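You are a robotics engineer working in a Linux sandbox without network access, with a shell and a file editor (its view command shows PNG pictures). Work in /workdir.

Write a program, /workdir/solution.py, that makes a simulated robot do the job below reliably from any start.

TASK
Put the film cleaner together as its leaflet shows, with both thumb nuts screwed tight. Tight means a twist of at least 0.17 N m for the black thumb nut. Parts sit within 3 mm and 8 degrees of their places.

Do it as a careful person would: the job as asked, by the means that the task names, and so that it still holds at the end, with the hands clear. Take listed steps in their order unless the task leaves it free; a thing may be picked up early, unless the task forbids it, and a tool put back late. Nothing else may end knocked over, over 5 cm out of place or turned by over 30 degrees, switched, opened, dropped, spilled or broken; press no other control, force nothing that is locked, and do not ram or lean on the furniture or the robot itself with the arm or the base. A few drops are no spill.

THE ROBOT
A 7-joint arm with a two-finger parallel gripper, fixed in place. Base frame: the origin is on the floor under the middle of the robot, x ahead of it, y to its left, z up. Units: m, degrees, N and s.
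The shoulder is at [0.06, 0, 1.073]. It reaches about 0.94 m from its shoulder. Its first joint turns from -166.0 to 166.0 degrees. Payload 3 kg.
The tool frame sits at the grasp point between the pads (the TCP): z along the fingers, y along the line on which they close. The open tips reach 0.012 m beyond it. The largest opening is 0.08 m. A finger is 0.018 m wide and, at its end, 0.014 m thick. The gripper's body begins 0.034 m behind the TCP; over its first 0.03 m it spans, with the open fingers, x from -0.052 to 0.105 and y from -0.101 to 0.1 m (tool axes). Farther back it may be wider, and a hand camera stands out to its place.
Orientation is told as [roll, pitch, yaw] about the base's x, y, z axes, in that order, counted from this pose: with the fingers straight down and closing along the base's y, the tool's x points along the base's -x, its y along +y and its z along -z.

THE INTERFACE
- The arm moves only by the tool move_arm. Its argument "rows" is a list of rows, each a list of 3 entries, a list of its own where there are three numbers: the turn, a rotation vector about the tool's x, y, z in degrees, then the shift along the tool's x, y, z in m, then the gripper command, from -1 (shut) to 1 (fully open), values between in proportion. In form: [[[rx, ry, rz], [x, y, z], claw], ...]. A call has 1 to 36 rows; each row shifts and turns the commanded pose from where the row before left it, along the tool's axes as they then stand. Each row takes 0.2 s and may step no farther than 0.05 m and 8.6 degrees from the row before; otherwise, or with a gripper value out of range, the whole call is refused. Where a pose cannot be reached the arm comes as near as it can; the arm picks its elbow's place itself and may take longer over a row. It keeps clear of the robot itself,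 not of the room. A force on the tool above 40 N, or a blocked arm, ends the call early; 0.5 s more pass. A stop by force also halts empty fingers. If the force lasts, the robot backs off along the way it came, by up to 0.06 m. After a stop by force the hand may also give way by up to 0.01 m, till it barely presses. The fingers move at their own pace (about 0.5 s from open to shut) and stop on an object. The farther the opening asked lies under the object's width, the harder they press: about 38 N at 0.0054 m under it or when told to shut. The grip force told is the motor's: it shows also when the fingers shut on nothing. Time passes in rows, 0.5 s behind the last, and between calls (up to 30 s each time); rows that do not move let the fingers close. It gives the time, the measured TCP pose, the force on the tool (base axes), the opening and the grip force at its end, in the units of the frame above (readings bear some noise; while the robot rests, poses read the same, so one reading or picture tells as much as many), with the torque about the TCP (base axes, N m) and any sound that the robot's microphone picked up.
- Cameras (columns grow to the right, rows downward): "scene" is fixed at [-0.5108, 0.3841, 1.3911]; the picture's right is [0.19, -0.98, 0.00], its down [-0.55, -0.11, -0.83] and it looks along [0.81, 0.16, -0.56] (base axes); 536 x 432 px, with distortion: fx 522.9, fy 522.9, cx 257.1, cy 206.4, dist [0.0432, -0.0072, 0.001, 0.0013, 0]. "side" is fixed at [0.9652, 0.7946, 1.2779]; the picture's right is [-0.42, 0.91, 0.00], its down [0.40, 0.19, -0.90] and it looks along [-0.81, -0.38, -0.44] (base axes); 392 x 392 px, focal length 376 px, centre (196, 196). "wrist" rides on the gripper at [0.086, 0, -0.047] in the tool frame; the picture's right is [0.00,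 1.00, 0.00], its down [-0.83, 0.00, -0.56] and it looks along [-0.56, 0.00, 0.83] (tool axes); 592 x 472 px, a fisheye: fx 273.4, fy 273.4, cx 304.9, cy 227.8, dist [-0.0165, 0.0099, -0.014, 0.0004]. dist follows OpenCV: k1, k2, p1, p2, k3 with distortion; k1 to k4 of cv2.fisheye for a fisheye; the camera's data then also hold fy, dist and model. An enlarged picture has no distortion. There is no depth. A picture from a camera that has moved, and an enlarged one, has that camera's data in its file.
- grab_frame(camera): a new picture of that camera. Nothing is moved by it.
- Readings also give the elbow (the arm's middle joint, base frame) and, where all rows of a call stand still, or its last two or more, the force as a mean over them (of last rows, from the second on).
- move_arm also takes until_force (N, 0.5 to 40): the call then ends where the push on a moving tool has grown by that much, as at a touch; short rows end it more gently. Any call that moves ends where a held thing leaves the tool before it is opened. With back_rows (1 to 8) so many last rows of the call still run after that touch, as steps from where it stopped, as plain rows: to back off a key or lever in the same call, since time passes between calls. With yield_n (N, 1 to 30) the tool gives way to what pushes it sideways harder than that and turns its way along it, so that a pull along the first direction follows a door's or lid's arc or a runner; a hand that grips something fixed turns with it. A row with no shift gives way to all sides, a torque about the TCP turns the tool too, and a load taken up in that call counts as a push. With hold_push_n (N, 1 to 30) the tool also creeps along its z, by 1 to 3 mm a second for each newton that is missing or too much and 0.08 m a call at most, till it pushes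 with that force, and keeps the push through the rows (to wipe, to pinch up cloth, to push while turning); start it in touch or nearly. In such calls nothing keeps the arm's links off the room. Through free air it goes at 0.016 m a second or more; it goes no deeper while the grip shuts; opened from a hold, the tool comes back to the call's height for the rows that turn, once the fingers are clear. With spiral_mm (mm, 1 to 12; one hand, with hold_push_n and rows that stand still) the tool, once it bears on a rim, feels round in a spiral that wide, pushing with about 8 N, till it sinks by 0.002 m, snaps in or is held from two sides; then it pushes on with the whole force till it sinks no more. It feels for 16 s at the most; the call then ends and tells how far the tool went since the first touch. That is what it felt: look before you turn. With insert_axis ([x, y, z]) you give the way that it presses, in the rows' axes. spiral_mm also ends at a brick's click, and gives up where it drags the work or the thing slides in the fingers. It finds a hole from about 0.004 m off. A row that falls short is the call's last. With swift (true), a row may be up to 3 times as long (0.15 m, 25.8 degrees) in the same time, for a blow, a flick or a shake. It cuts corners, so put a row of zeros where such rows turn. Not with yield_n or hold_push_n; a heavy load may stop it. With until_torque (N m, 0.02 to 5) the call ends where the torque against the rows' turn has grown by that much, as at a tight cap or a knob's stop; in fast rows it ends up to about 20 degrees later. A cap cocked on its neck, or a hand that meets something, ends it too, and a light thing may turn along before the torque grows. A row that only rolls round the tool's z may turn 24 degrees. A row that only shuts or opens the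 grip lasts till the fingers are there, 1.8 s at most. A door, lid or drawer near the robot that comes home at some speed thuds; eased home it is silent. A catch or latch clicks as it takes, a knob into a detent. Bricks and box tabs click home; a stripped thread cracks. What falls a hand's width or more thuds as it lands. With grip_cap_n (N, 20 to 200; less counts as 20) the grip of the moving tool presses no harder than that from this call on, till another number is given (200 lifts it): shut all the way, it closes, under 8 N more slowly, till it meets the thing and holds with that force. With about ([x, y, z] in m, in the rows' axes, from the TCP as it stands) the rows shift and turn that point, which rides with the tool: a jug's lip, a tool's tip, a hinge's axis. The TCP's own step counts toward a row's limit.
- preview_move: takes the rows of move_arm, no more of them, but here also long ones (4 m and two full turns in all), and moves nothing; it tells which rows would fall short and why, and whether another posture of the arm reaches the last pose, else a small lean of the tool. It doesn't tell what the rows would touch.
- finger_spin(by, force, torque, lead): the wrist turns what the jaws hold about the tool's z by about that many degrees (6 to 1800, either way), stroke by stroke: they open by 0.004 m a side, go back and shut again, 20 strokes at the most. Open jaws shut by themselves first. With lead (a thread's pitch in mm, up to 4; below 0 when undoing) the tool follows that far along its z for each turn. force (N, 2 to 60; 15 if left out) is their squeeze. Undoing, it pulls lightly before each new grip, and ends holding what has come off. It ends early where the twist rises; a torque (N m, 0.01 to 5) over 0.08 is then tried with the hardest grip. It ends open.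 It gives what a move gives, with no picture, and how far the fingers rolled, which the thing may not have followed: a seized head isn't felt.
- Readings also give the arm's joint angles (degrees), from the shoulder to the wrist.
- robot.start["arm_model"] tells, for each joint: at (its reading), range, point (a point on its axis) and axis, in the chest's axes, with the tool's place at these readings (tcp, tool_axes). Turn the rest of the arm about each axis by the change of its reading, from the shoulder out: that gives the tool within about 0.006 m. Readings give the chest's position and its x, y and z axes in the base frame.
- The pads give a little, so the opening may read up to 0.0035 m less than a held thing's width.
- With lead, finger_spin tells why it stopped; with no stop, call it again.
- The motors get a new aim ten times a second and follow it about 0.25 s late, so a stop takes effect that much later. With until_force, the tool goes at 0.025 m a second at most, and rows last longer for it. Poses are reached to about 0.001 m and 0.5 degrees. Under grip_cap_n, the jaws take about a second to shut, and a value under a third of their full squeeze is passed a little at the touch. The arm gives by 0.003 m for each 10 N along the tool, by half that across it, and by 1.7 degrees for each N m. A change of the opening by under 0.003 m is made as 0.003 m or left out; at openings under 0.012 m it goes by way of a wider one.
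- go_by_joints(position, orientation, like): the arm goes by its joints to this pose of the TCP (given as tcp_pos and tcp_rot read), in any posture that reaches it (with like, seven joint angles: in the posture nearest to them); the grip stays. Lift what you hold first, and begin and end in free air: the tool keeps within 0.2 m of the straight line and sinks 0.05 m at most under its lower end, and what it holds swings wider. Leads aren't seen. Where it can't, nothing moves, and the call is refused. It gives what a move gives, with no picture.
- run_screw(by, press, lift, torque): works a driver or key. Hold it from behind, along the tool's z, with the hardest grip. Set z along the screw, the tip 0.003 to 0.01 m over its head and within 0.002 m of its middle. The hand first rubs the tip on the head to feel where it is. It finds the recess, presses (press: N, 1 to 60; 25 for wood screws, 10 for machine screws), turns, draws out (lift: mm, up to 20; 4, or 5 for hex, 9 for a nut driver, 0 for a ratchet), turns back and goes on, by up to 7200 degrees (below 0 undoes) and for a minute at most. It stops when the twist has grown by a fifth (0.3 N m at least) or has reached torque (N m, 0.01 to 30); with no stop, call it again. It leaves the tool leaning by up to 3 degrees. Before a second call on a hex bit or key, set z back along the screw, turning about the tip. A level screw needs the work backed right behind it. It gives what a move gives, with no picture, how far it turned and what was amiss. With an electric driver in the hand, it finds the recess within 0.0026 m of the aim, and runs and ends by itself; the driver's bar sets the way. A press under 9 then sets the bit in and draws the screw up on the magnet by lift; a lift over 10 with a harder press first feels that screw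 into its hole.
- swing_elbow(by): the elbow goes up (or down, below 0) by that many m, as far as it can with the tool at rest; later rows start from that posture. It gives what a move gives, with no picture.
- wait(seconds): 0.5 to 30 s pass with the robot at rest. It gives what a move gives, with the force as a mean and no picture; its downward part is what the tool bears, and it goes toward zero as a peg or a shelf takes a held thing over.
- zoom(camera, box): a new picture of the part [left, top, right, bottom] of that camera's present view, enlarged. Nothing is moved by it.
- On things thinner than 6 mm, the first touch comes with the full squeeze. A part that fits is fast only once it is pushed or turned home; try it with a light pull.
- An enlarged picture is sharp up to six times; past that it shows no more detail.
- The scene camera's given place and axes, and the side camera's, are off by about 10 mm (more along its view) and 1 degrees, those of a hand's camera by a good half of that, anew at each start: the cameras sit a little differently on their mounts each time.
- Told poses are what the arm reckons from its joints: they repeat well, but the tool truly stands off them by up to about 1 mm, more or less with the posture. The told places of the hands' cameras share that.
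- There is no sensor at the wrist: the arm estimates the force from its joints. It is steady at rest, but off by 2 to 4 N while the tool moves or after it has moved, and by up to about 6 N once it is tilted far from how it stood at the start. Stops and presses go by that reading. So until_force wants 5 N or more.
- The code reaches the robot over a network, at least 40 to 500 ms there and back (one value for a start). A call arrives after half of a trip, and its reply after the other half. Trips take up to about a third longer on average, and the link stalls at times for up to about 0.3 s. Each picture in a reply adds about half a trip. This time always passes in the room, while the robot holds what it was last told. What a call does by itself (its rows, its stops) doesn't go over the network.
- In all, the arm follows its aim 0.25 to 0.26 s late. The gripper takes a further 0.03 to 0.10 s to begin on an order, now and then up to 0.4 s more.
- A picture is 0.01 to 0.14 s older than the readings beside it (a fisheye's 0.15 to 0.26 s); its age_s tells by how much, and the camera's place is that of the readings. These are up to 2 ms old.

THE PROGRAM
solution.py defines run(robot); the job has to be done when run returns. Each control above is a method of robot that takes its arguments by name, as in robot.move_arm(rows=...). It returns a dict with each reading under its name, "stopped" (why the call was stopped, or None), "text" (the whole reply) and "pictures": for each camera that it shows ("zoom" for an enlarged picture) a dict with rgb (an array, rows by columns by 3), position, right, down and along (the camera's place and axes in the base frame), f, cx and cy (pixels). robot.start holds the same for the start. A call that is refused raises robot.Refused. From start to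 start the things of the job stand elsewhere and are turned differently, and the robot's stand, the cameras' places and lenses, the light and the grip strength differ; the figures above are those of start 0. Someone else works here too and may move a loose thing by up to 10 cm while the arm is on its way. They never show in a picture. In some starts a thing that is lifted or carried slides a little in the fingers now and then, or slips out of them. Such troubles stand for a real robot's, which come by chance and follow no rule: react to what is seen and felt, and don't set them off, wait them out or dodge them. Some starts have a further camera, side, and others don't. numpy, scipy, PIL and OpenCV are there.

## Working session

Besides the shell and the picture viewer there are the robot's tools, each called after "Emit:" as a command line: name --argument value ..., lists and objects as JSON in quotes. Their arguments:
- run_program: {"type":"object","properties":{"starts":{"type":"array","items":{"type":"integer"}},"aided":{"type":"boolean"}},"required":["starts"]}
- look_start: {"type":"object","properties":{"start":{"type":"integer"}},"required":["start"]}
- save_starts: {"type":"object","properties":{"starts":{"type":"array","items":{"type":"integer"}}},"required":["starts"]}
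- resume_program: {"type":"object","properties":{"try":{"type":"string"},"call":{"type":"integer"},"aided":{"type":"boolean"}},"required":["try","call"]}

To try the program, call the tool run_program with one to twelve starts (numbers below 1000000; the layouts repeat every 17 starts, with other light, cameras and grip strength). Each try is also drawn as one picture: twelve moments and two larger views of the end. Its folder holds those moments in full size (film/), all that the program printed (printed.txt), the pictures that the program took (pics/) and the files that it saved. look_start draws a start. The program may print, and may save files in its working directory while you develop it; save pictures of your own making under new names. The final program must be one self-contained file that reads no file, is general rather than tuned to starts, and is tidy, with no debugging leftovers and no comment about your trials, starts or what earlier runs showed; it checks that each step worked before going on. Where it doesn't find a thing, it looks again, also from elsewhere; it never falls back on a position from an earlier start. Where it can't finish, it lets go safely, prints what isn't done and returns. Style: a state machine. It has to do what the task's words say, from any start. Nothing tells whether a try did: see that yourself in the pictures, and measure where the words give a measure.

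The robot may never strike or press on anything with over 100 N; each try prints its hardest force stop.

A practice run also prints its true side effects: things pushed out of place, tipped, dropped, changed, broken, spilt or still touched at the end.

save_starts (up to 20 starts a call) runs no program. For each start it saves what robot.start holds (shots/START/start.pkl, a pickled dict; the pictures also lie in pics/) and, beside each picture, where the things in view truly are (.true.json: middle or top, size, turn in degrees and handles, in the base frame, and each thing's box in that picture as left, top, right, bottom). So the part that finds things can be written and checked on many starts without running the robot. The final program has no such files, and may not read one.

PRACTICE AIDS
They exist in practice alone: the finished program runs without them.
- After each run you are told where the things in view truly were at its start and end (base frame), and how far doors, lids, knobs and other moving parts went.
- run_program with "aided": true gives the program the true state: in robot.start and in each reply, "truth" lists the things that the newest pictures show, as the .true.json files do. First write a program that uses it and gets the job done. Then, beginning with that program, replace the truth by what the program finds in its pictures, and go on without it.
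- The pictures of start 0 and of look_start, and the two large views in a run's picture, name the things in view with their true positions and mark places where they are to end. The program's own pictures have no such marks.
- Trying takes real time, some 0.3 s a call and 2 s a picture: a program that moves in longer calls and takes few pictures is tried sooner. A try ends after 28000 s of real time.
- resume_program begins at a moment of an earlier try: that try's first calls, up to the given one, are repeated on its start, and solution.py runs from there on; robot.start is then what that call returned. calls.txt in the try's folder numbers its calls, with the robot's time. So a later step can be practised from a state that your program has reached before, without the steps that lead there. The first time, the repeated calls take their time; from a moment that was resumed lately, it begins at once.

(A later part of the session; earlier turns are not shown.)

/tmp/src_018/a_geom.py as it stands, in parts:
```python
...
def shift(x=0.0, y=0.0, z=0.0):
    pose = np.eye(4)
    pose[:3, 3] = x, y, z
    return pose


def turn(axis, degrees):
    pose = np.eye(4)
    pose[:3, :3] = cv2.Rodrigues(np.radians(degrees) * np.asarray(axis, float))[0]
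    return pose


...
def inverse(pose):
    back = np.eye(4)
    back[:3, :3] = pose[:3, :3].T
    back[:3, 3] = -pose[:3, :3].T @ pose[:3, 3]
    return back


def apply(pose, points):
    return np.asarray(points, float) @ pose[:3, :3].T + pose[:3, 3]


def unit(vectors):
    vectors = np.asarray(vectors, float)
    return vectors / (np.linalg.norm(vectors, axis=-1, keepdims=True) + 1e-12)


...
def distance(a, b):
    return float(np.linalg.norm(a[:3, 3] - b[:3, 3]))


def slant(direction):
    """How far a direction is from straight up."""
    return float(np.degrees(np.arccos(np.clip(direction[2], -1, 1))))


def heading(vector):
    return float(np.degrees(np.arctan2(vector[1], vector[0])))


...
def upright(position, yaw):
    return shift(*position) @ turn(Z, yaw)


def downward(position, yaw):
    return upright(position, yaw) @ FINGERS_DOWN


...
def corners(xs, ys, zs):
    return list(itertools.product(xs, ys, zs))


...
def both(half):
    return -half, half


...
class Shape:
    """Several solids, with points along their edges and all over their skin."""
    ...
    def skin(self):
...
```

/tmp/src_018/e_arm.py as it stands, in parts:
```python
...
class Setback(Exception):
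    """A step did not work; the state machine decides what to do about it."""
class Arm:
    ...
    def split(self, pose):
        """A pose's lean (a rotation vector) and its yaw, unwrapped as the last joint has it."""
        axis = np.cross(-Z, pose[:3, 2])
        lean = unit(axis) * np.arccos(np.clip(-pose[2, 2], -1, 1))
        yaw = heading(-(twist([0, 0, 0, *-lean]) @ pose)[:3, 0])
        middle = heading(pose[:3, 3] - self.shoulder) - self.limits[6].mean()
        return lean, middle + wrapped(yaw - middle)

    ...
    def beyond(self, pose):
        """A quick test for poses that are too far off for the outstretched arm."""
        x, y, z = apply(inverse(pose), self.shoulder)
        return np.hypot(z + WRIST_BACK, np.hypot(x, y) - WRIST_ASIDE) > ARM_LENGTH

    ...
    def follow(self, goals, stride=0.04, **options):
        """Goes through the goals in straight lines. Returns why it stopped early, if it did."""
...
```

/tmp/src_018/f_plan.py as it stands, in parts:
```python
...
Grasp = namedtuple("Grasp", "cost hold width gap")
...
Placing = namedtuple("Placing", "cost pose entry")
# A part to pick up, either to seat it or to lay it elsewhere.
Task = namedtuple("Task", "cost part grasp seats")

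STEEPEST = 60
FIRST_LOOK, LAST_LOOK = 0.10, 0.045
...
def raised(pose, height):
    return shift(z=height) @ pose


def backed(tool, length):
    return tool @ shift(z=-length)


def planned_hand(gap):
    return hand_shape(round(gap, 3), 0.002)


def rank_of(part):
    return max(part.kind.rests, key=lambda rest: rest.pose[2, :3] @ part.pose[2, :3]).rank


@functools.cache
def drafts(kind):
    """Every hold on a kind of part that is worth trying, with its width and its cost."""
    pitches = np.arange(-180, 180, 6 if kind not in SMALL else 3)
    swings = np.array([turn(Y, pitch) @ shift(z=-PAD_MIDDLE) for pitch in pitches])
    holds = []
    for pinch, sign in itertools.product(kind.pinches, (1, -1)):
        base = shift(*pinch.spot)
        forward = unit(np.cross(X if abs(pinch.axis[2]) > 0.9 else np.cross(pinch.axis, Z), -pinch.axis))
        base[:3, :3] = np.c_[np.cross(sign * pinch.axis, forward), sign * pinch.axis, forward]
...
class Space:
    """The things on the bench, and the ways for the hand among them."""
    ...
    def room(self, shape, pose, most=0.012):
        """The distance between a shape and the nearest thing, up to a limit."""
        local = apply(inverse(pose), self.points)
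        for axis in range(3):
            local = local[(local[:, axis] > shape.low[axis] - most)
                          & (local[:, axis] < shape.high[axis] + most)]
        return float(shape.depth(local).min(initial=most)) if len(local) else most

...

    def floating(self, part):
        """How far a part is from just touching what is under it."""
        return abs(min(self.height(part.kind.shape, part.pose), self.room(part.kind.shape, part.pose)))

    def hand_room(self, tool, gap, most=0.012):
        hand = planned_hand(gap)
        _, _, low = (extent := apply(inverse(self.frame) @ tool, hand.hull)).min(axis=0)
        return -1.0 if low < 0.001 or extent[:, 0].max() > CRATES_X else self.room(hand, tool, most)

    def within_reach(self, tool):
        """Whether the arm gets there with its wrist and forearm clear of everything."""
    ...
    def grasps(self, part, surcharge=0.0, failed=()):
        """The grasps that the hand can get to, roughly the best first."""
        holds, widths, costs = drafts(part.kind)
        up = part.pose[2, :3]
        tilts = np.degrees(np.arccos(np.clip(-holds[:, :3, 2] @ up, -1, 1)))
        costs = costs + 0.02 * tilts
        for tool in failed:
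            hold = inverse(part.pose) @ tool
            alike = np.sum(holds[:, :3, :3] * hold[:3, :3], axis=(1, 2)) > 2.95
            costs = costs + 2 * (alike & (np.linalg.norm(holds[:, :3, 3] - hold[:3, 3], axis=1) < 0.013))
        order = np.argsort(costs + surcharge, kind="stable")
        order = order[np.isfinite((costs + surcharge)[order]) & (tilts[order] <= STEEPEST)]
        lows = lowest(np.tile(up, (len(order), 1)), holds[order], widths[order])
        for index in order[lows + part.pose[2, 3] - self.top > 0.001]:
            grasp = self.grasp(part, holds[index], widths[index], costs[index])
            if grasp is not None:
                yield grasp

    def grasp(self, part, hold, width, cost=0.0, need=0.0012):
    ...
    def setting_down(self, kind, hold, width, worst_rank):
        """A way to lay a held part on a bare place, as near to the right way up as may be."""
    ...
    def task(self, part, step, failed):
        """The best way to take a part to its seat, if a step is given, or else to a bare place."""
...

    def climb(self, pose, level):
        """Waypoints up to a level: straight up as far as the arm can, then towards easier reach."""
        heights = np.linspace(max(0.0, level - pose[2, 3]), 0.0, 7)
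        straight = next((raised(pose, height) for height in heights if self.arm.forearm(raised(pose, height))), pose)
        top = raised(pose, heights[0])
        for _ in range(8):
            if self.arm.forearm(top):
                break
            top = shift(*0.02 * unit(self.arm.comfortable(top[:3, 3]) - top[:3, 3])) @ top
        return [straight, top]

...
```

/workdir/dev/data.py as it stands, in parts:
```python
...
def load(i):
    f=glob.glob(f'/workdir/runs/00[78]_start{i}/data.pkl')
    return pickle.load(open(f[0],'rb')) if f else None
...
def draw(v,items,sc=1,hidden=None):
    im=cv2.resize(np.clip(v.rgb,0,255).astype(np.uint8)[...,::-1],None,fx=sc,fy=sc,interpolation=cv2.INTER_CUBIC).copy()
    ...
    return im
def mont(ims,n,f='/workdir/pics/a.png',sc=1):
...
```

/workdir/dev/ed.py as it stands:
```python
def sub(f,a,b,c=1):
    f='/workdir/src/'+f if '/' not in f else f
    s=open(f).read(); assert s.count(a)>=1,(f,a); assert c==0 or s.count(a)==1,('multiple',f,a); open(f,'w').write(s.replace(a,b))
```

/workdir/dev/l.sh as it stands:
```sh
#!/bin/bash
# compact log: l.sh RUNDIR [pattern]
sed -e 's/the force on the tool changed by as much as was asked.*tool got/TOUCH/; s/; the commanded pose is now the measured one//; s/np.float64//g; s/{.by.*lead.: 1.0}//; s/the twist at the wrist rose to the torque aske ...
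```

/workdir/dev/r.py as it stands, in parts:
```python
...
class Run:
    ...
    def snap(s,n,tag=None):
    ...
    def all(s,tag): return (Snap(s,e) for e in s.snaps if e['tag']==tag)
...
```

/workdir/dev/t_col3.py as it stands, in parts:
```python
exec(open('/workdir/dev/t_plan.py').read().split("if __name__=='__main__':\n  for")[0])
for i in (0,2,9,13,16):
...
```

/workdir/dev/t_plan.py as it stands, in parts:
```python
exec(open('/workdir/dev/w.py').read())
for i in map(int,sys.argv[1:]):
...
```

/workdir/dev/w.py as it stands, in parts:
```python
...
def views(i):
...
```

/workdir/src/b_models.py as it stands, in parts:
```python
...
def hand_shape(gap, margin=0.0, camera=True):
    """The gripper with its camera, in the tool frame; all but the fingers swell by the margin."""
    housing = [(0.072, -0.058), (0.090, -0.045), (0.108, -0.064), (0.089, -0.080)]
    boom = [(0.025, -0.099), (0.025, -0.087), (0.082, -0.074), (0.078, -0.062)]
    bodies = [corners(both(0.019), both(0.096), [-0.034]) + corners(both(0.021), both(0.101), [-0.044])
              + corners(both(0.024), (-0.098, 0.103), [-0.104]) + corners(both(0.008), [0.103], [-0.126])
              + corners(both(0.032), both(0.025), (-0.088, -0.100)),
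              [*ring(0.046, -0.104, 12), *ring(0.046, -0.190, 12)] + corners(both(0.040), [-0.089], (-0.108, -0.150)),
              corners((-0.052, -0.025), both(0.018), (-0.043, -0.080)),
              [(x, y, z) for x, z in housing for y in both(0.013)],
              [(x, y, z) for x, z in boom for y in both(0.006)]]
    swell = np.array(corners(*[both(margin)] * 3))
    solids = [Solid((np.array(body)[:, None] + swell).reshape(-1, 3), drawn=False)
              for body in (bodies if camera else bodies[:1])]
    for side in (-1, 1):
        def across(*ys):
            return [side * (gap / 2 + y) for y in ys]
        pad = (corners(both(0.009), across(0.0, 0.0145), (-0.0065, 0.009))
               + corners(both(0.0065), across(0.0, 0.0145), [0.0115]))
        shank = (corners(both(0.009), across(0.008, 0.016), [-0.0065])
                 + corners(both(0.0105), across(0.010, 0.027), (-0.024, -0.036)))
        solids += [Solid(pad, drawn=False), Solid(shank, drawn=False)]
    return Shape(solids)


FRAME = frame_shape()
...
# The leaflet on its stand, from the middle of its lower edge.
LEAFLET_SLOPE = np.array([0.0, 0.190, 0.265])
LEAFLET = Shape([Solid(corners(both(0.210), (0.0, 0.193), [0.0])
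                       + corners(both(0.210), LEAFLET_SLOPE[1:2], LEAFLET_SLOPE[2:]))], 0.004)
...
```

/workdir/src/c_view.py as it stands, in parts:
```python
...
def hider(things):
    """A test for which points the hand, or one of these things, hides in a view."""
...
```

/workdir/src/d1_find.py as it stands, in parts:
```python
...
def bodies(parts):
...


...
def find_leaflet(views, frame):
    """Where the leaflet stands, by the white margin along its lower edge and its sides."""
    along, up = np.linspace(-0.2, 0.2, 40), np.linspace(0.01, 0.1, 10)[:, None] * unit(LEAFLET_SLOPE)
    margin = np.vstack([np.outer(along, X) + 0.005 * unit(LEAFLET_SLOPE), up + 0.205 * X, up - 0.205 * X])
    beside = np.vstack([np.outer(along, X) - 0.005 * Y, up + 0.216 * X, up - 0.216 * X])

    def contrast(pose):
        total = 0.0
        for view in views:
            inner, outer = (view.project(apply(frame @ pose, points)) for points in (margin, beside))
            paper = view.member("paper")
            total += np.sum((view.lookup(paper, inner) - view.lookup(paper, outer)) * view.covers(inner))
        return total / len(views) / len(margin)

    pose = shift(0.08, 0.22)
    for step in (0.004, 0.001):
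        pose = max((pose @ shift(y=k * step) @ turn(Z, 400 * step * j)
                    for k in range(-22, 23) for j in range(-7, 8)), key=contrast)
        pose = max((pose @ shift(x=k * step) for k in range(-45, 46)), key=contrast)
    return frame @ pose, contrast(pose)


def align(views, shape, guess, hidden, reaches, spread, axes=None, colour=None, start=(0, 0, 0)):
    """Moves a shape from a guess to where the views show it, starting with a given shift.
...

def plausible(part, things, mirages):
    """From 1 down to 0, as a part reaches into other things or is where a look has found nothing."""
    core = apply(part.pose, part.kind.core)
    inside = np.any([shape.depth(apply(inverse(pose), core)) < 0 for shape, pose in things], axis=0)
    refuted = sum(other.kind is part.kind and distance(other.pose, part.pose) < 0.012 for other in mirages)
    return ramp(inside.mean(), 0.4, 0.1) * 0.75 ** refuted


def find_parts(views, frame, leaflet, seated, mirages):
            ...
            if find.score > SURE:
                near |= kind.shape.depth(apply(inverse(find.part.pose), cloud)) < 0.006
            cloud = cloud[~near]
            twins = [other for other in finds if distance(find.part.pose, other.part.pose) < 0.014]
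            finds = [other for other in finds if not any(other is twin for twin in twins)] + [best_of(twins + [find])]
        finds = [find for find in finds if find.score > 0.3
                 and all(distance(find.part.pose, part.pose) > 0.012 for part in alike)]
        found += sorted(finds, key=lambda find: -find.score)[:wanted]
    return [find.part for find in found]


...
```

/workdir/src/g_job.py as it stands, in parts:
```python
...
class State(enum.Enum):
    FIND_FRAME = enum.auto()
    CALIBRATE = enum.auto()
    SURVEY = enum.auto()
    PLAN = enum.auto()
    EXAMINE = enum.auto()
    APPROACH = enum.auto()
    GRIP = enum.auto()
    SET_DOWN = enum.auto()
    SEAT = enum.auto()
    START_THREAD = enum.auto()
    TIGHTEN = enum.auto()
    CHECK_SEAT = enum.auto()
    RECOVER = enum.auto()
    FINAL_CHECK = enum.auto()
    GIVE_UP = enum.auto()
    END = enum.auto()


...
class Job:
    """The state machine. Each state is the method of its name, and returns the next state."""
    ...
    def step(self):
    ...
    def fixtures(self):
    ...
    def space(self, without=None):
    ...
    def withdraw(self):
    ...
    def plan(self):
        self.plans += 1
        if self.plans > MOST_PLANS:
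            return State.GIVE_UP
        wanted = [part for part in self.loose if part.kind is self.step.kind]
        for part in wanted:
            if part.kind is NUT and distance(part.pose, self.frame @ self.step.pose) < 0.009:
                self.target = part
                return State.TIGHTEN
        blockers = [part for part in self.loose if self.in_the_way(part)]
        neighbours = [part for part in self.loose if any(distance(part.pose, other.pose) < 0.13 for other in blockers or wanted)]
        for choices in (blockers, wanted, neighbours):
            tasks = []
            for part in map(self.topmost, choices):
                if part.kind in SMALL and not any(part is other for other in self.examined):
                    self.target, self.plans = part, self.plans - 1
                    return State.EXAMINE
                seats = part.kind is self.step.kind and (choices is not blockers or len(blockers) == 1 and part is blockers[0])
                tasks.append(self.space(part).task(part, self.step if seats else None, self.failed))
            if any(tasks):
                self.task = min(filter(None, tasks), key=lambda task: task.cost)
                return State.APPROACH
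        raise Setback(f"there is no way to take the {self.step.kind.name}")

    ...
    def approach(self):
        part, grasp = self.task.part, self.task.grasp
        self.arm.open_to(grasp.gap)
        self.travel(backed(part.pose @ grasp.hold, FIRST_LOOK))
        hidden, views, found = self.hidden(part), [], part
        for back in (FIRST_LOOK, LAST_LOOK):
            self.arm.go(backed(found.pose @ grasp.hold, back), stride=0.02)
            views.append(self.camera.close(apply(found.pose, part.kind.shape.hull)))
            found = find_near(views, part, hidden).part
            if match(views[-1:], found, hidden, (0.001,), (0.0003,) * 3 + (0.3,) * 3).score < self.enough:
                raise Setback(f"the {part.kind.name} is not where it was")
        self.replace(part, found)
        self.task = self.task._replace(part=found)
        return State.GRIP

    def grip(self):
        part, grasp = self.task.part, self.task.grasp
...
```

```bash
cd /workdir; cat > /tmp/e.py <<'EOF'
exec(open('/workdir/dev/ed.py').read())
sub('d1_find.py','''    return frame @ pose, contrast(pose)
''','''    edged, _, _ = align(views, LEAFLET, frame @ pose, hider([(FRAME, frame)]), (0.005, 0.004, 0.003, 0.002, 0.002),
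                        (0.004, 0.004, 0.0001, 0.01, 0.01, 1.5))
    return edged @ shift(y=-LEAFLET_CARD), contrast(pose)
''')
sub('b_models.py','''LEAFLET_SLOPE = np.array([0.0, 0.190, 0.265])
''','''LEAFLET_SLOPE, LEAFLET_CARD = np.array([0.0, 0.190, 0.265]), 0.004
''')
sub('b_models.py','corners(both(0.019), both(0.096), [-0.034])','corners(both(0.019), both(0.099), [-0.034])')
EOF
python /tmp/e.py; for r in 018_start4 018_start2 018_start8 016_start1; do echo == $r; dev/l.sh runs/$r . 260 | grep -B1 'no way' | head -4; done;  dev/l.sh runs/018_start4 . 200 | grep -B12 -m1 'no way'
```

```text
== 018_start4
[142 268] found 7 in 4 views 2.7s: blue [-14 49 11] | white [208 164 14] | yellow [-29 82 4] | red [340 177 13] | red [348 263 13] | black [327 -23 8] | black [372 91 8]
[142 268] !! Setback('there is no way to take the blue roll')
[152 312] found 7 in 4 views 2.6s: blue [-13 49 10] | white [208 165 14] | yellow [-29 82 4] | red [340 177 13] | red [348 264 13] | black [327 -23 7] | black [372 92 8]
[152 312] !! Setback('there is no way to take the blue roll')
== 018_start2
[246 464] found 3 in 4 views 1.2s: yellow [-47 92 2] | black [ 323 -140 6] | black [ 141 -168 6]
[246 464] !! Setback('there is no way to take the bridge')
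[256 482] found 3 in 4 views 1.2s: yellow [-47 92 2] | black [ 324 -141 6] | black [ 141 -168 6]
[256 482] !! Setback('there is no way to take the bridge')
== 018_start8
[306 522] found 3 in 4 views 1.1s: yellow [-149 -100 4] | black [322 -22 9] | black [375 215 8]
[306 522] !! Setback('there is no way to take the bridge')
[316 539] found 3 in 4 views 0.9s: yellow [-149 -101 4] | black [322 -22 8] | black [374 215 8]
[316 539] !! Setback('there is no way to take the bridge')
== 016_start1
[ 95 181] found 7 in 4 views 2.9s: blue [-69 86 11] | white [ 99 134 13] | yellow [-66 122 3] | red [353 133 13] | red [123 44 12] | black [215 144 8] | black [114 -98 7]
[ 95 181] !! Setback('there is no way to take the blue roll')
[ 97 167] > move_arm {'until_force': 15} stopped in row 7: the held thing left the tool F [0.7, -0.5, -1.3] gap 0.0 tcp [-11.2 73.8 48.0]
[ 97 167] !! Setback('the arm stopped: stopped in row 7: the held thing left the tool')
[108 184] found 8 in 4 views 2.8s: blue [ 228 -128 11] | blue [-13 50 12] | white [208 164 14] | yellow [-28 82 4] | red [340 177 13] | red [348 263 13] | black [327 -23 8] | black [372 91 8]
[108 184] task blue seats=True cost 0.9 play 16 w 22 hold [-12.0 0.0 2.7] tool [ 222.1 -138.2 13.9] z[ 0.1 0.2 -100.0] cam -121 28.1s
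[114 221] near 0.85 0.86 0.85 0.85 moved [-1.2 -0.3 0.2] 0.1 ERR [-0.3 -1.2 -0.2] dyaw -0.3 ttilt 39
[118 226] held 0.51/0.51 n19 moved [-0.2 0.1 -0.1] rot [-0.0 -0.3 -0.6] gap 0.0202 36.3 ERR [-0.0 0.4 -0.3] dyaw 0.1 ttilt 39
[121 235] held 0.57/0.57 n19 moved [0.2 1.1 0.5] rot [-0.0 -0.0 0.6] gap 0.0202 36.0 ERR [ 0.1 -1.7 -0.0] dyaw -0.6 ttilt 69
[121 235] frame 0.77 [ 0.2 -0.2 0.3] rot [ 0.0 0.0 -0.0]
[124 242] lowered, -0.2 above; err [-0.5 0.1 -0.2] [-0.0 0.2 -0.2] F [-0.8 -0.1 0.6] [12.2 2.4 63.8] z[ 0.5 -50.0 -86.6] cam 0
[133 257] frame 0.84 [-0.2 0.3 0.2] rot [-0.0 0.0 -0.0]
[133 257] seat blue 0.96 off [ 0.4 0.3 -0.2] askew 0.1 ERR [ 0.7 -0.6 0.4] dyaw 0.2 ttilt 64
[142 268] found 7 in 4 views 2.7s: blue [-14 49 11] | white [208 164 14] | yellow [-29 82 4] | red [340 177 13] | red [348 263 13] | black [327 -23 8] | black [372 91 8]
[142 268] !! Setback('there is no way to take the blue roll')
```

```bash
cd /workdir; export OMP_NUM_THREADS=1; dev/l.sh runs/018_start4 . 200 | grep -E 'task|found|held' | sed -n '6,12p'; python - <<'EOF'
exec(open('/workdir/dev/r.py').read())
ims=[]
for name,n in (('018_start4',142),('018_start2',246),('018_start8',306),('016_start1',95),('018_start4',0),('018_start2',0)):
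    R=Run(name); s=R.snap(n,'survey') if n else next(R.all('survey'))
    v=s.views[0 if name=='018_start8' else 3]
    ims.append(draw(v,bodies(s.parts),1,hider([]))[40:440,60:540])
mont(ims,3,sc=1)
EOF
```

```text
[ 63 99] task blue seats=True cost 0.9 play 16 w 22 hold [-12.0 0.0 2.7] tool [ 224.2 -131.4 15.6] z[ 1.6 3.1 -99.9] cam -119 6.3s
[ 73 123] held 0.47/0.47 n19 moved [-0.4 0.2 -0.7] rot [-0.0 -0.4 -0.2] gap 0.0202 36.0 ERR [-0.1 0.2 -0.4] dyaw 0.1 ttilt 29
[ 75 128] > move_arm {} stopped in row 4: the held thing left the tool F [-0.7, 2.3, 0.0] gap 0.0 tcp [ 223.3 -131.8 140.4]
[ 75 128] !! Setback('the arm stopped: stopped in row 4: the held thing left the tool')
[ 86 144] found 8 in 4 views 4.0s: blue [ 228 -129 12] | blue [-10 73 19] | white [207 164 14] | yellow [-29 81 5] | red [340 176 12] | red [347 263 13] | black [327 -24 8] | black [372 91 7]
[ 86 144] task blue seats=False cost 4.9 play 16 w 22 hold [0.0 0.0 2.7] tool [-10.4 72.9 22.0] z[ 0.3 -0.2 -100.0] cam -8 1.7s
[ 96 164] held 0.49/0.57 n19 moved [0.2 1.0 0.8] rot [ 0.0 -0.6 0.6] gap 0.0202 36.5 ERR [ 0.1 -1.1 -0.5] dyaw -0.3 ttilt 5
```

View /workdir/pics/a.png

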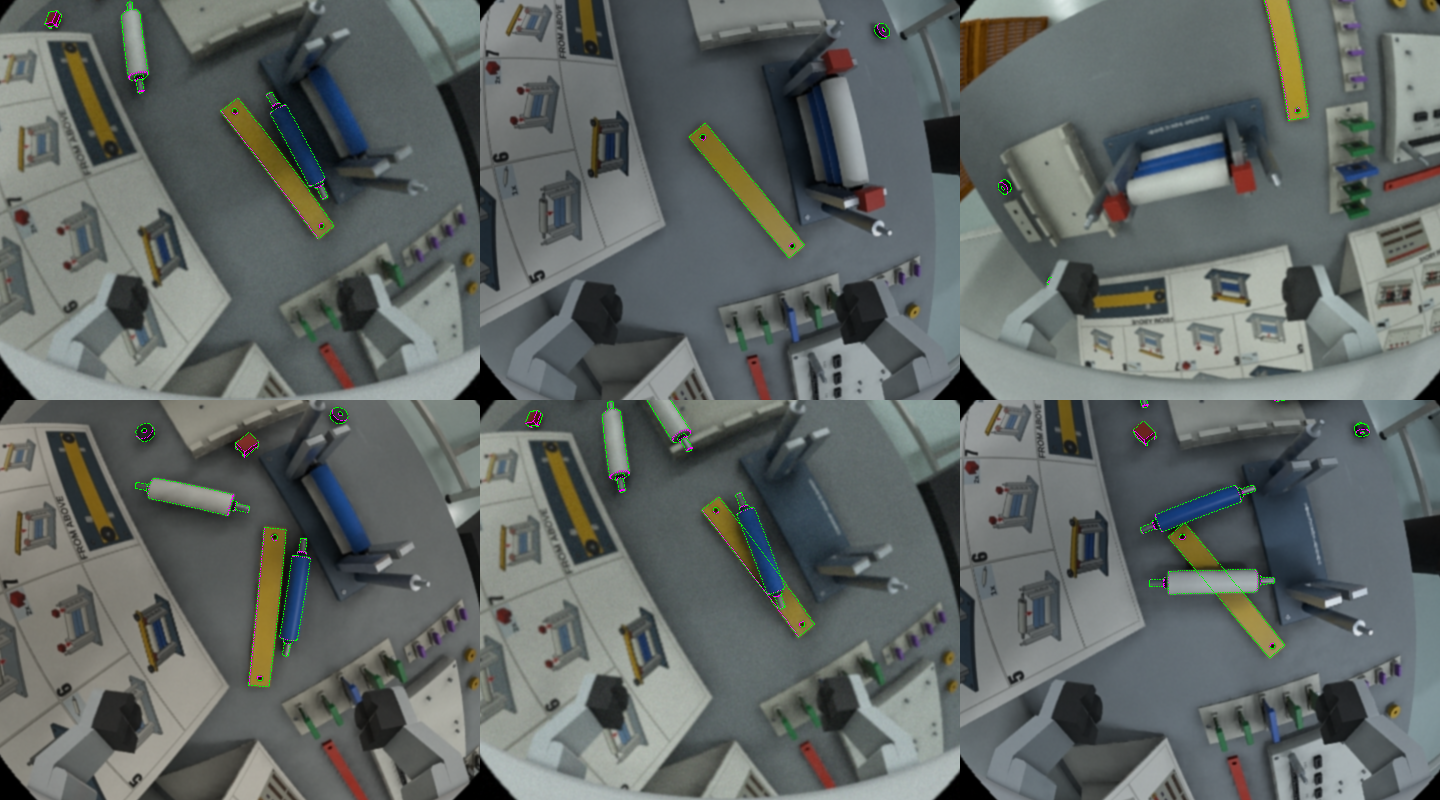

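```bash
cd /workdir; cp -r src /tmp/src_019; cat > /tmp/e.py <<'EOF'
exec(open('/workdir/dev/ed.py').read())
sub('f_plan.py','''# A part to pick up, either to seat it or to lay it elsewhere.
Task = namedtuple("Task", "cost part grasp seats")
''','''# A part to pick up, either to seat it or to lay it elsewhere, or else to shove along a vector.
Task = namedtuple("Task", "cost part grasp seats shove", defaults=[None])
''')
sub('f_plan.py','''def rank_of(part):''','''@functools.cache
def feelers(width):
    """A few points just inside the lower part of the hand, for a quick first test of grasps."""
    skins = [Shape([solid], 0.006).skin for solid in planned_hand(width + 0.005).solids]
    points = np.vstack([skin - 0.003 * np.sign(skin - skin.mean(axis=0)) for skin in skins])
    return points[points[:, 2] > -0.07]


def rank_of(part):''')
sub('f_plan.py','''    def floating(self, part):''','''    def cells(self, points):
        return tuple(np.moveaxis(np.clip((points[..., :2] - self.frame[:2, 3]) / 0.003 + 200, 0, 399).astype(int), -1, 0))

    @functools.cached_property
    def relief(self):
        """The height of the highest thing over each cell of the bench."""
        heights = np.zeros((400, 400))
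        np.maximum.at(heights, self.cells(self.points), self.points[:, 2])
        return heights

    def floating(self, part):''')
sub('f_plan.py','''        for index in order[lows + part.pose[2, 3] - self.top > 0.001]:
            grasp = self.grasp(part, holds[index], widths[index], costs[index])
            if grasp is not None:
                yield grasp
''','''        order = order[lows + part.pose[2, 3] - self.top > 0.001]
        for batch in np.array_split(order, len(order) // 300 + 1):
            tools, free = part.pose @ holds[batch], np.zeros(len(batch), bool)
            for width in np.unique(widths[batch]):
                some = widths[batch] == width
                points = feelers(width) @ tools[some, :3, :3].transpose(0, 2, 1) + tools[some, None, :3, 3]
                free[some] = np.all(points[..., 2] > self.relief[self.cells(points)], axis=1)
            yield from filter(None, (self.grasp(part, holds[k], widths[k], costs[k]) for k in batch[free]))
''')
sub('f_plan.py','''    def climb(self, pose, level):''','''    def behind(self, part, direction):
        """Poses in which the shut fingers can be put behind a part, the most upright first."""
        hand, axis = planned_hand(0.0), part.pose[:3, 0]
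        body = apply(part.pose, part.kind.shape.hull)
        spot = part.pose[:3, 3] - axis * (axis @ direction) * part.kind.shape.high[0]
        leans = [np.eye(4)] + [turn(turn(Z, way)[:3, 0], lean) for lean in (15, 30, 45) for way in range(0, 360, 45)]
        for lean, yaw, depth in itertools.product(leans, range(0, 360, 90), (0.008, 0.005, 0.002)):
            tool = upright(spot, heading(direction)) @ lean @ downward(np.zeros(3), yaw)
            sink = max(spot[2] - depth, self.top + 0.0015) - apply(tool, hand.hull)[:, 2].min()
            tool = tool @ shift(z=sink / tool[2, 2])
            tips = apply(tool, hand.skin)
            tips = tips[tips[:, 2] < body[:, 2].max() + 0.002]
            tool = shift(*direction * (np.min(body @ direction) - np.max(tips @ direction, initial=-9) - 0.004)) @ tool
            if not self.arm.beyond(tool) and self.free_way(tool, FIRST_LOOK):
                yield tool

    def free_way(self, tool, length):
        """Whether the shut fingers can come to a pose along their own axis."""
        return all(self.hand_room(backed(tool, back), 0.0) > 0.001 for back in np.arange(0, length, 0.012)) \\
            and self.within_reach(tool) and self.within_reach(backed(tool, length))

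    def shove(self, part, fixed, dice):
        """A shove that brings a part to where it can be taken, or at least elsewhere."""
        shape, tasks = part.kind.shape, []
        for yaw in range(0, 360, 45 if part.kind in SMALL else 90):
            direction = turn(Z, heading(part.pose[:3, 0]) + yaw)[:3, 0]
            snug = min(0.0, fixed.room(shape, raised(part.pose, 0.003))) - 0.002
            ends = [shift(*length * direction) @ part.pose for length in np.arange(0.01, 0.125, 0.01)]
            ends = list(itertools.takewhile(lambda end: fixed.room(shape, raised(end, 0.003)) > snug and
                                            apply(inverse(self.frame), end[:3, 3])[1] > BENCH_FRONT + 0.05, ends))
            done = 0
            for tool in self.behind(part, direction) if ends else ():
                for index, end in enumerate(ends):
                    vector = (end - part.pose)[:3, 3] + 0.004 * direction
                    if self.hand_room(shift(*vector) @ tool, 0.0) < 0.001:
                        break
                    if index >= done and index % 2 and self.free_way(shift(*vector) @ tool, 0.04):
                        done = index + 1
                        grasp = next(fixed.grasps(Part(part.kind, end)), None)
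                        cost = grasp.cost + 0.05 * index if grasp else 20 - 0.2 * index
                        cost += 0.03 * slant(-tool[:3, 2]) + (self.room(shape, raised(end, 0.003)) < 0) + dice.uniform(0, 1)
                        tasks.append(Task(cost, part, Grasp(cost, inverse(part.pose) @ tool, 0.0, 0.0), False, vector))
                if done >= len(ends) - 1:
                    break
        return min(tasks, key=lambda task: task.cost, default=None)

    def climb(self, pose, level):''')
sub('d1_find.py','''def plausible(''','''def settled(part, top):
    """A roll or the bridge that is all but flat on the bench, laid flat; others no lower than they can be."""
    pose, height = part.pose.copy(), part.kind.shape.high[2]
    if part.kind in SMALL:
        pose[2, 3] = max(pose[2, 3], top + 0.0075)
    elif pose[2, 3] + 0.05 * abs(pose[2, 0]) < top + height + 0.0025:
        pose = upright([*pose[:2, 3], top + height], heading(pose[:3, 0]))
    return Part(part.kind, pose)


def plausible(''')
sub('d1_find.py','''    return [find.part for find in found]
''','''    return [settled(find.part, frame[2, 3]) for find in found]
''')
sub('g_job.py','''    GRIP = enum.auto()
''','''    SHOVE = enum.auto()
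    GRIP = enum.auto()
''')
sub('g_job.py','''        for choices in (blockers, wanted, neighbours):
            tasks = []
            for part in map(self.topmost, choices):
                if part.kind in SMALL and not any(part is other for other in self.examined):
                    self.target, self.plans = part, self.plans - 1
                    return State.EXAMINE
                seats = part.kind is self.step.kind and (choices is not blockers or len(blockers) == 1 and part is blockers[0])
                tasks.append(self.space(part).task(part, self.step if seats else None, self.failed))
            if any(tasks):
''','''        fixed = Space(self.arm, self.frame, self.fixtures() + bodies(self.seated))
        for choices, shoving in ((blockers, False), (wanted, False), (neighbours, False), (wanted, True), (neighbours, True)):
            tasks = []
            for part in map(self.topmost, choices):
                if part.kind in SMALL and not any(part is other for other in self.examined):
                    self.target, self.plans = part, self.plans - 1
                    return State.EXAMINE
                seats = part.kind is self.step.kind and (choices is not blockers or len(blockers) == 1 and part is blockers[0])
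                tasks.append(self.space(part).shove(part, fixed, self.dice) if shoving else
                             self.space(part).task(part, self.step if seats else None, self.failed))
            if any(tasks):
''')
sub('g_job.py','''        return State.GRIP

''','''        return State.GRIP if self.task.shove is None else State.SHOVE

    def shove(self):
        """Pushes a part that cannot be taken where it lies to a place with more room."""
        tool = self.task.part.pose @ self.task.grasp.hold
        tool = raised(tool, max(0.0, 0.0015 - self.space().height(planned_hand(0.0), tool)))
        if self.arm.follow([tool], 0.005, until_force=8) and distance(self.arm.pose, tool) > 0.002:
            raise Setback(f"the hand met something on its way to the {self.task.part.kind.name}")
        self.arm.follow([shift(*self.task.shove) @ tool], 0.005, until_force=12)
        self.arm.go(shift(*-0.004 * unit(self.task.shove)) @ self.arm.pose, stride=0.004)
        self.withdraw()
        return State.SURVEY

''')
EOF
python /tmp/e.py; cat > dev/t_job.py <<'EOF'
# offline Job built from a snap
exec(open('/workdir/dev/r.py').read())
def job(s,start):
    class Rb: pass
    Rb.start=pickle.load(open(f'/workdir/shots/{start}/start.pkl','rb'))
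    j=Job(Rb); j.frame,j.leaflet,j.seated=s.frame,s.leaflet,list(s.seated)
    j.loose=[settled(p,s.frame[2,3]) for p in s.parts]
    j.loose=[Part(p.kind,upright([*p.pose[:2,3],s.frame[2,3]+(.012 if p.kind is BLOCK else .0075)],heading(p.pose[:3,0]))) if p.kind in SMALL else p for p in j.loose]
    j.examined=list(j.loose); return j
def show(j,t):
    F=inverse(j.frame); T=F@t.part.pose@t.grasp.hold
    return f'{t.part.kind.colour} {apply(F,t.part.pose[:3,3])*1000} seats={t.seats} cost {t.cost:.1f} hold {t.grasp.hold[:3,3]*1000} tool {T[:3,3]*1000} z{T[:3,2]*100} cam {heading(T[:3,0]):.0f}'+(f' SHOVE {F[:3,:3]@t.shove*1000}' if t.shove is not None else '')
EOF
export OMP_NUM_THREADS=1 OPENBLAS_NUM_THREADS=1; python - <<'EOF'
exec(open('/workdir/dev/t_job.py').read())
print(len(feelers(.022)))
for name,n in (('018_start4',142),('018_start2',246),('018_start8',306),('016_start1',95)):
    s=Run(name).snap(n,'survey'); j=job(s,int(name.split('start')[1])); j.leaflet=j.leaflet@shift(y=-.003)
    t0=time.time()
    try: j.plan(); print(name,show(j,j.task),f'{time.time()-t0:.1f}s')
    except Setback as e: print(name,e,time.time()-t0)
EOF
```

```text
348
018_start4 blue [-13.5  49.2  11.0] seats=False cost 4.0 hold [96.0 10.7 10.7] tool [82.5 59.7 21.7] z[ -0.1 -70.7 -70.7] cam -90 SHOVE [-124.0    0.2    0.0] 4.3s
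018_start2 yellow [-47.3  92.3   4.1] seats=True cost 2.8 hold [70.0  0.0  8.7] tool [ 15.7 122.8  12.8] z[   0.0    0.0 -100.0] cam 26 0.7s
018_start8 yellow [-148.8 -100.3    4.1] seats=True cost 0.2 hold [-15.0   0.0   8.7] tool [-148.9 -115.3   12.8] z[   0.0    0.0 -100.0] cam -90 0.3s
016_start1 blue [-68.7  86.3  11.0] seats=False cost 1.4 hold [ 0.0 29.9 12.9] tool [-87.0  62.7  23.9] z[-15.8 -20.5 -96.6] cam -38 SHOVE [51.4 66.4  0.0] 11.9s
```

```bash
cd /workdir; cat > /tmp/e.py <<'EOF'
exec(open('/workdir/dev/ed.py').read())
sub('f_plan.py','''            done = 0
''','''            crowded, done = np.cumsum([self.room(shape, raised(end, 0.003)) < -0.001 for end in ends]) > 0, 0
''')
sub('f_plan.py','''(self.room(shape, raised(end, 0.003)) < 0) + dice''','''3 * crowded[index] + dice''')
EOF
python /tmp/e.py; cat > dev/t_rand.py <<'EOF'
# random drops: can the planner (ideal execution) get the part seated?
exec(open('/workdir/dev/t_job.py').read()); _d=dict(globals()); exec(open('/workdir/dev/w.py').read(),_d)
np.set_printoptions(precision=0,suppress=True,linewidth=200,floatmode='fixed')
def case(seed):
    rng=np.random.default_rng(seed); i=int(rng.choice([k for k in range(17) if k!=12]))
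    F,parts,leaf=_d['world'](i); parts=[Part(KINDS[_d['KINDS'].index(p.kind)],p.pose) for p in parts]
    class Rb: start=load(i)['start']
    j=Job(Rb); F=F.copy(); F[2,3]=.74; j.frame,j.leaflet=F,leaf@shift(y=-.002); j.leaflet[2,3]=.74
    n=int(rng.integers(9))
    for st in STEPS[:n]:
        c=sorted([p for p in parts if p.kind is st.kind],key=lambda p:-p.pose[2,3]); parts=[p for p in parts if p is not c[0]]; j.seated.append(Part(st.kind,F@st.pose))
    k=STEPS[n].kind; c=[p for p in parts if p.kind is k]; parts=[p for p in parts if p.kind is not k]; old=c[0]
    parts=[p for p in parts if p.pose[2,3]<.74+p.kind.shape.high[2]+.002 or p.kind in SMALL]
    j.loose=parts; sp=j.space()
    while True:
        xy=apply(F,[rng.uniform(-.17,.2),rng.uniform(-.13,.18),0])[:2] if rng.random()<.6 else old.pose[:2,3]+rng.normal(0,.03,2)
        rest=k.rests[rng.integers(len(k.rests)) if k is not NUT else rng.integers(4)].pose
        T=upright([*xy,0],rng.uniform(0,360) if rng.random()<.6 else heading(F[:3,0])+rng.normal(0,8))@rest; T[2,3]=.74-apply(T,k.shape.corners)[:,2].min()
        b=apply(inverse(F),T[:3,3])
        if k in SMALL and abs(b[0])<.098 and abs(b[1])<.032: T[2,3]+=.0101
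        if b[1]>-.18 and sp.room(k.shape,raised(T,.001))>0.0002 and sp.relief[sp.cells(T[:3,3])]<T[2,3] and FRAME.depth(apply(inverse(F),T[None,:3,3]))[0]>0 and LEAFLET.depth(apply(inverse(j.leaflet),T[None,:3,3]))[0]>0: break
    j.loose=parts+[Part(k,T)]
    return j,i,n,T
def play(seed,verbose=False):
    j,i,n,T=case(seed); hist=[]; t0=time.time(); T=inverse(j.frame)@T; ok=False
    for _ in range(7):
        j.examined=list(j.loose)
        try: j.plan()
        except Setback: break
        t=j.task
        if verbose: print(show(j,t))
        if t.seats: ok=True; break
        j.loose=[p for p in j.loose if p is not t.part]
        if t.shove is not None: new=shift(*t.shove-.004*unit(t.shove))@t.part.pose; hist.append('shove'+t.part.kind.colour[:3])
        else: new=j.space().setting_down(t.part.kind,t.grasp.hold,t.grasp.width,9).pose; hist.append('move'+t.part.kind.colour[:3])
        j.loose.append(Part(t.part.kind,new))
    print('ok  ' if ok else 'FAIL',seed,'L',i,'step',n,STEPS[n].kind.colour,T[:3,3]*1000,f'yaw {heading(T[:3,0]):.0f} tilt {slant(T[:3,2]):.0f}',hist,f'{time.time()-t0:.0f}s',flush=True)
if __name__=='__main__' and len(sys.argv)>1:
    for a in sys.argv[1:]:
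        for seed in (range(*map(int,a.split(':'))) if ':' in a else [int(a)]): play(seed,':' not in a)
EOF
export OMP_NUM_THREADS=1 OPENBLAS_NUM_THREADS=1; (timeout 550 python dev/t_rand.py 0:100 > /tmp/o1 2>&1 & timeout 550 python dev/t_rand.py 100:200 > /tmp/o2 2>&1; wait); cat /tmp/o1 /tmp/o2 | wc -l;  cat /tmp/o1 /tmp/o2 | grep -v '^ok' ; cat /tmp/o1 /tmp/o2 | grep '^ok' | grep -o '\[[^0-9]*\] ' | sort | uniq -c | sort -rn
```

```text
149
FAIL 0 L 14 step 5 red [-155. -125.   12.] yaw 10 tilt 180 ['movered', 'movered', 'movered', 'movered', 'movered', 'movered', 'movered'] 5s
FAIL 4 L 11 step 8 black [ 191. -105.    8.] yaw -71 tilt 180 ['shovebla', 'shovebla', 'shovebla', 'shovebla', 'shovebla', 'shovebla', 'shovebla'] 33s
FAIL 6 L 7 step 4 red [ 82. -92.  11.] yaw -54 tilt 90 ['movebla', 'movebla', 'movebla', 'movebla', 'movebla', 'movebla', 'movebla'] 15s
FAIL 14 L 2 step 7 black [ 90. 137.   8.] yaw 50 tilt 180 ['shovebla', 'shovebla', 'shovebla', 'shovebla', 'shovebla', 'shovebla', 'shovebla'] 71s
FAIL 21 L 4 step 7 black [318. 143.   8.] yaw -6 tilt 180 ['shovebla', 'shovebla', 'shovebla', 'shovebla', 'shovebla', 'shovebla', 'shovebla'] 66s
FAIL 31 L 8 step 8 black [379. 240.  12.] yaw 154 tilt 90 ['shovebla', 'shovebla', 'shovebla', 'shovebla', 'shovebla', 'shovebla', 'shovebla'] 28s
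FAIL 41 L 10 step 8 black [ 75. 149.   8.] yaw -176 tilt 180 ['shovebla', 'shovebla', 'shovebla', 'shovebla', 'shovebla', 'shovebla', 'shovebla'] 81s
FAIL 50 L 13 step 7 black [-124.  -95.    8.] yaw 6 tilt 180 ['shovebla', 'shovebla', 'shovebla', 'shovebla', 'shovebla', 'shovebla', 'shovebla'] 45s
FAIL 52 L 16 step 5 red [  22. -128.    8.] yaw 2 tilt 90 ['movered', 'movered', 'movered', 'movered', 'movered', 'movered', 'movered'] 4s
FAIL 72 L 16 step 7 black [-84. -95.   8.] yaw -154 tilt 180 ['shovebla', 'shovebla', 'shovebla', 'shovebla', 'shovebla', 'shovebla', 'shovebla'] 40s
FAIL 73 L 14 step 4 red [-71. 175.   8.] yaw -52 tilt 90 ['movered', 'movered', 'movered', 'movered', 'movered', 'movered', 'movered'] 6s
FAIL 119 L 6 step 8 black [  16. -166.    8.] yaw -157 tilt 180 ['shovebla', 'shovebla', 'shovebla', 'shovebla', 'shovebla', 'shovebla', 'shovebla'] 28s
FAIL 120 L 5 step 7 black [-77.  73.   8.] yaw -120 tilt 180 ['shovebla', 'shovebla', 'shovebla', 'shovebla', 'shovebla', 'shovebla', 'shovebla'] 46s
FAIL 135 L 7 step 4 red [163. 176.  12.] yaw -33 tilt 180 ['shovered', 'shovered', 'shovered', 'shovered', 'shovered', 'movered', 'movered'] 57s
FAIL 144 L 5 step 7 black [ -59. -101.    8.] yaw 24 tilt 180 ['shovebla', 'shovebla', 'shovebla', 'shovebla', 'shovebla', 'shovebla', 'shovebla'] 33s
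FAIL 146 L 15 step 7 black [-13. -25.  18.] yaw 40 tilt 180 ['shovebla'] 21s
FAIL 147 L 0 step 8 black [271. 121.   8.] yaw 36 tilt 180 ['shovebla', 'shovebla', 'shovebla', 'shovebla', 'shovebla', 'shovebla', 'shovebla'] 83s
FAIL 160 L 0 step 4 red [ 90. 166.   8.] yaw 12 tilt 90 ['moveyel', 'shovered', 'movered', 'movered', 'movered', 'movered', 'movered'] 16s
FAIL 163 L 7 step 7 black [ 40. 117.   8.] yaw 133 tilt 180 ['shovebla', 'shovebla', 'shovebla', 'shovebla', 'shovebla', 'shovebla', 'shovebla'] 83s
     80 [] 
     14 ['movebla'] 
      9 ['movered'] 
      6 ['movered', 'movered'] 
      4 ['shovebla', 'movebla'] 
      3 ['movered', 'movered', 'movered'] 
      3 ['movebla', 'movebla'] 
      2 ['movewhi'] 
      2 ['movebla', 'movebla', 'movebla'] 
      1 ['shoveyel', 'moveyel'] 
      1 ['shovered', 'movered'] 
      1 ['shovered', 'movered', 'movered'] 
      1 ['shovebla'] 
      1 ['shovebla', 'movebla', 'movebla', 'movebla'] 
      1 ['moveyel'] 
      1 ['moveblu'] 
```

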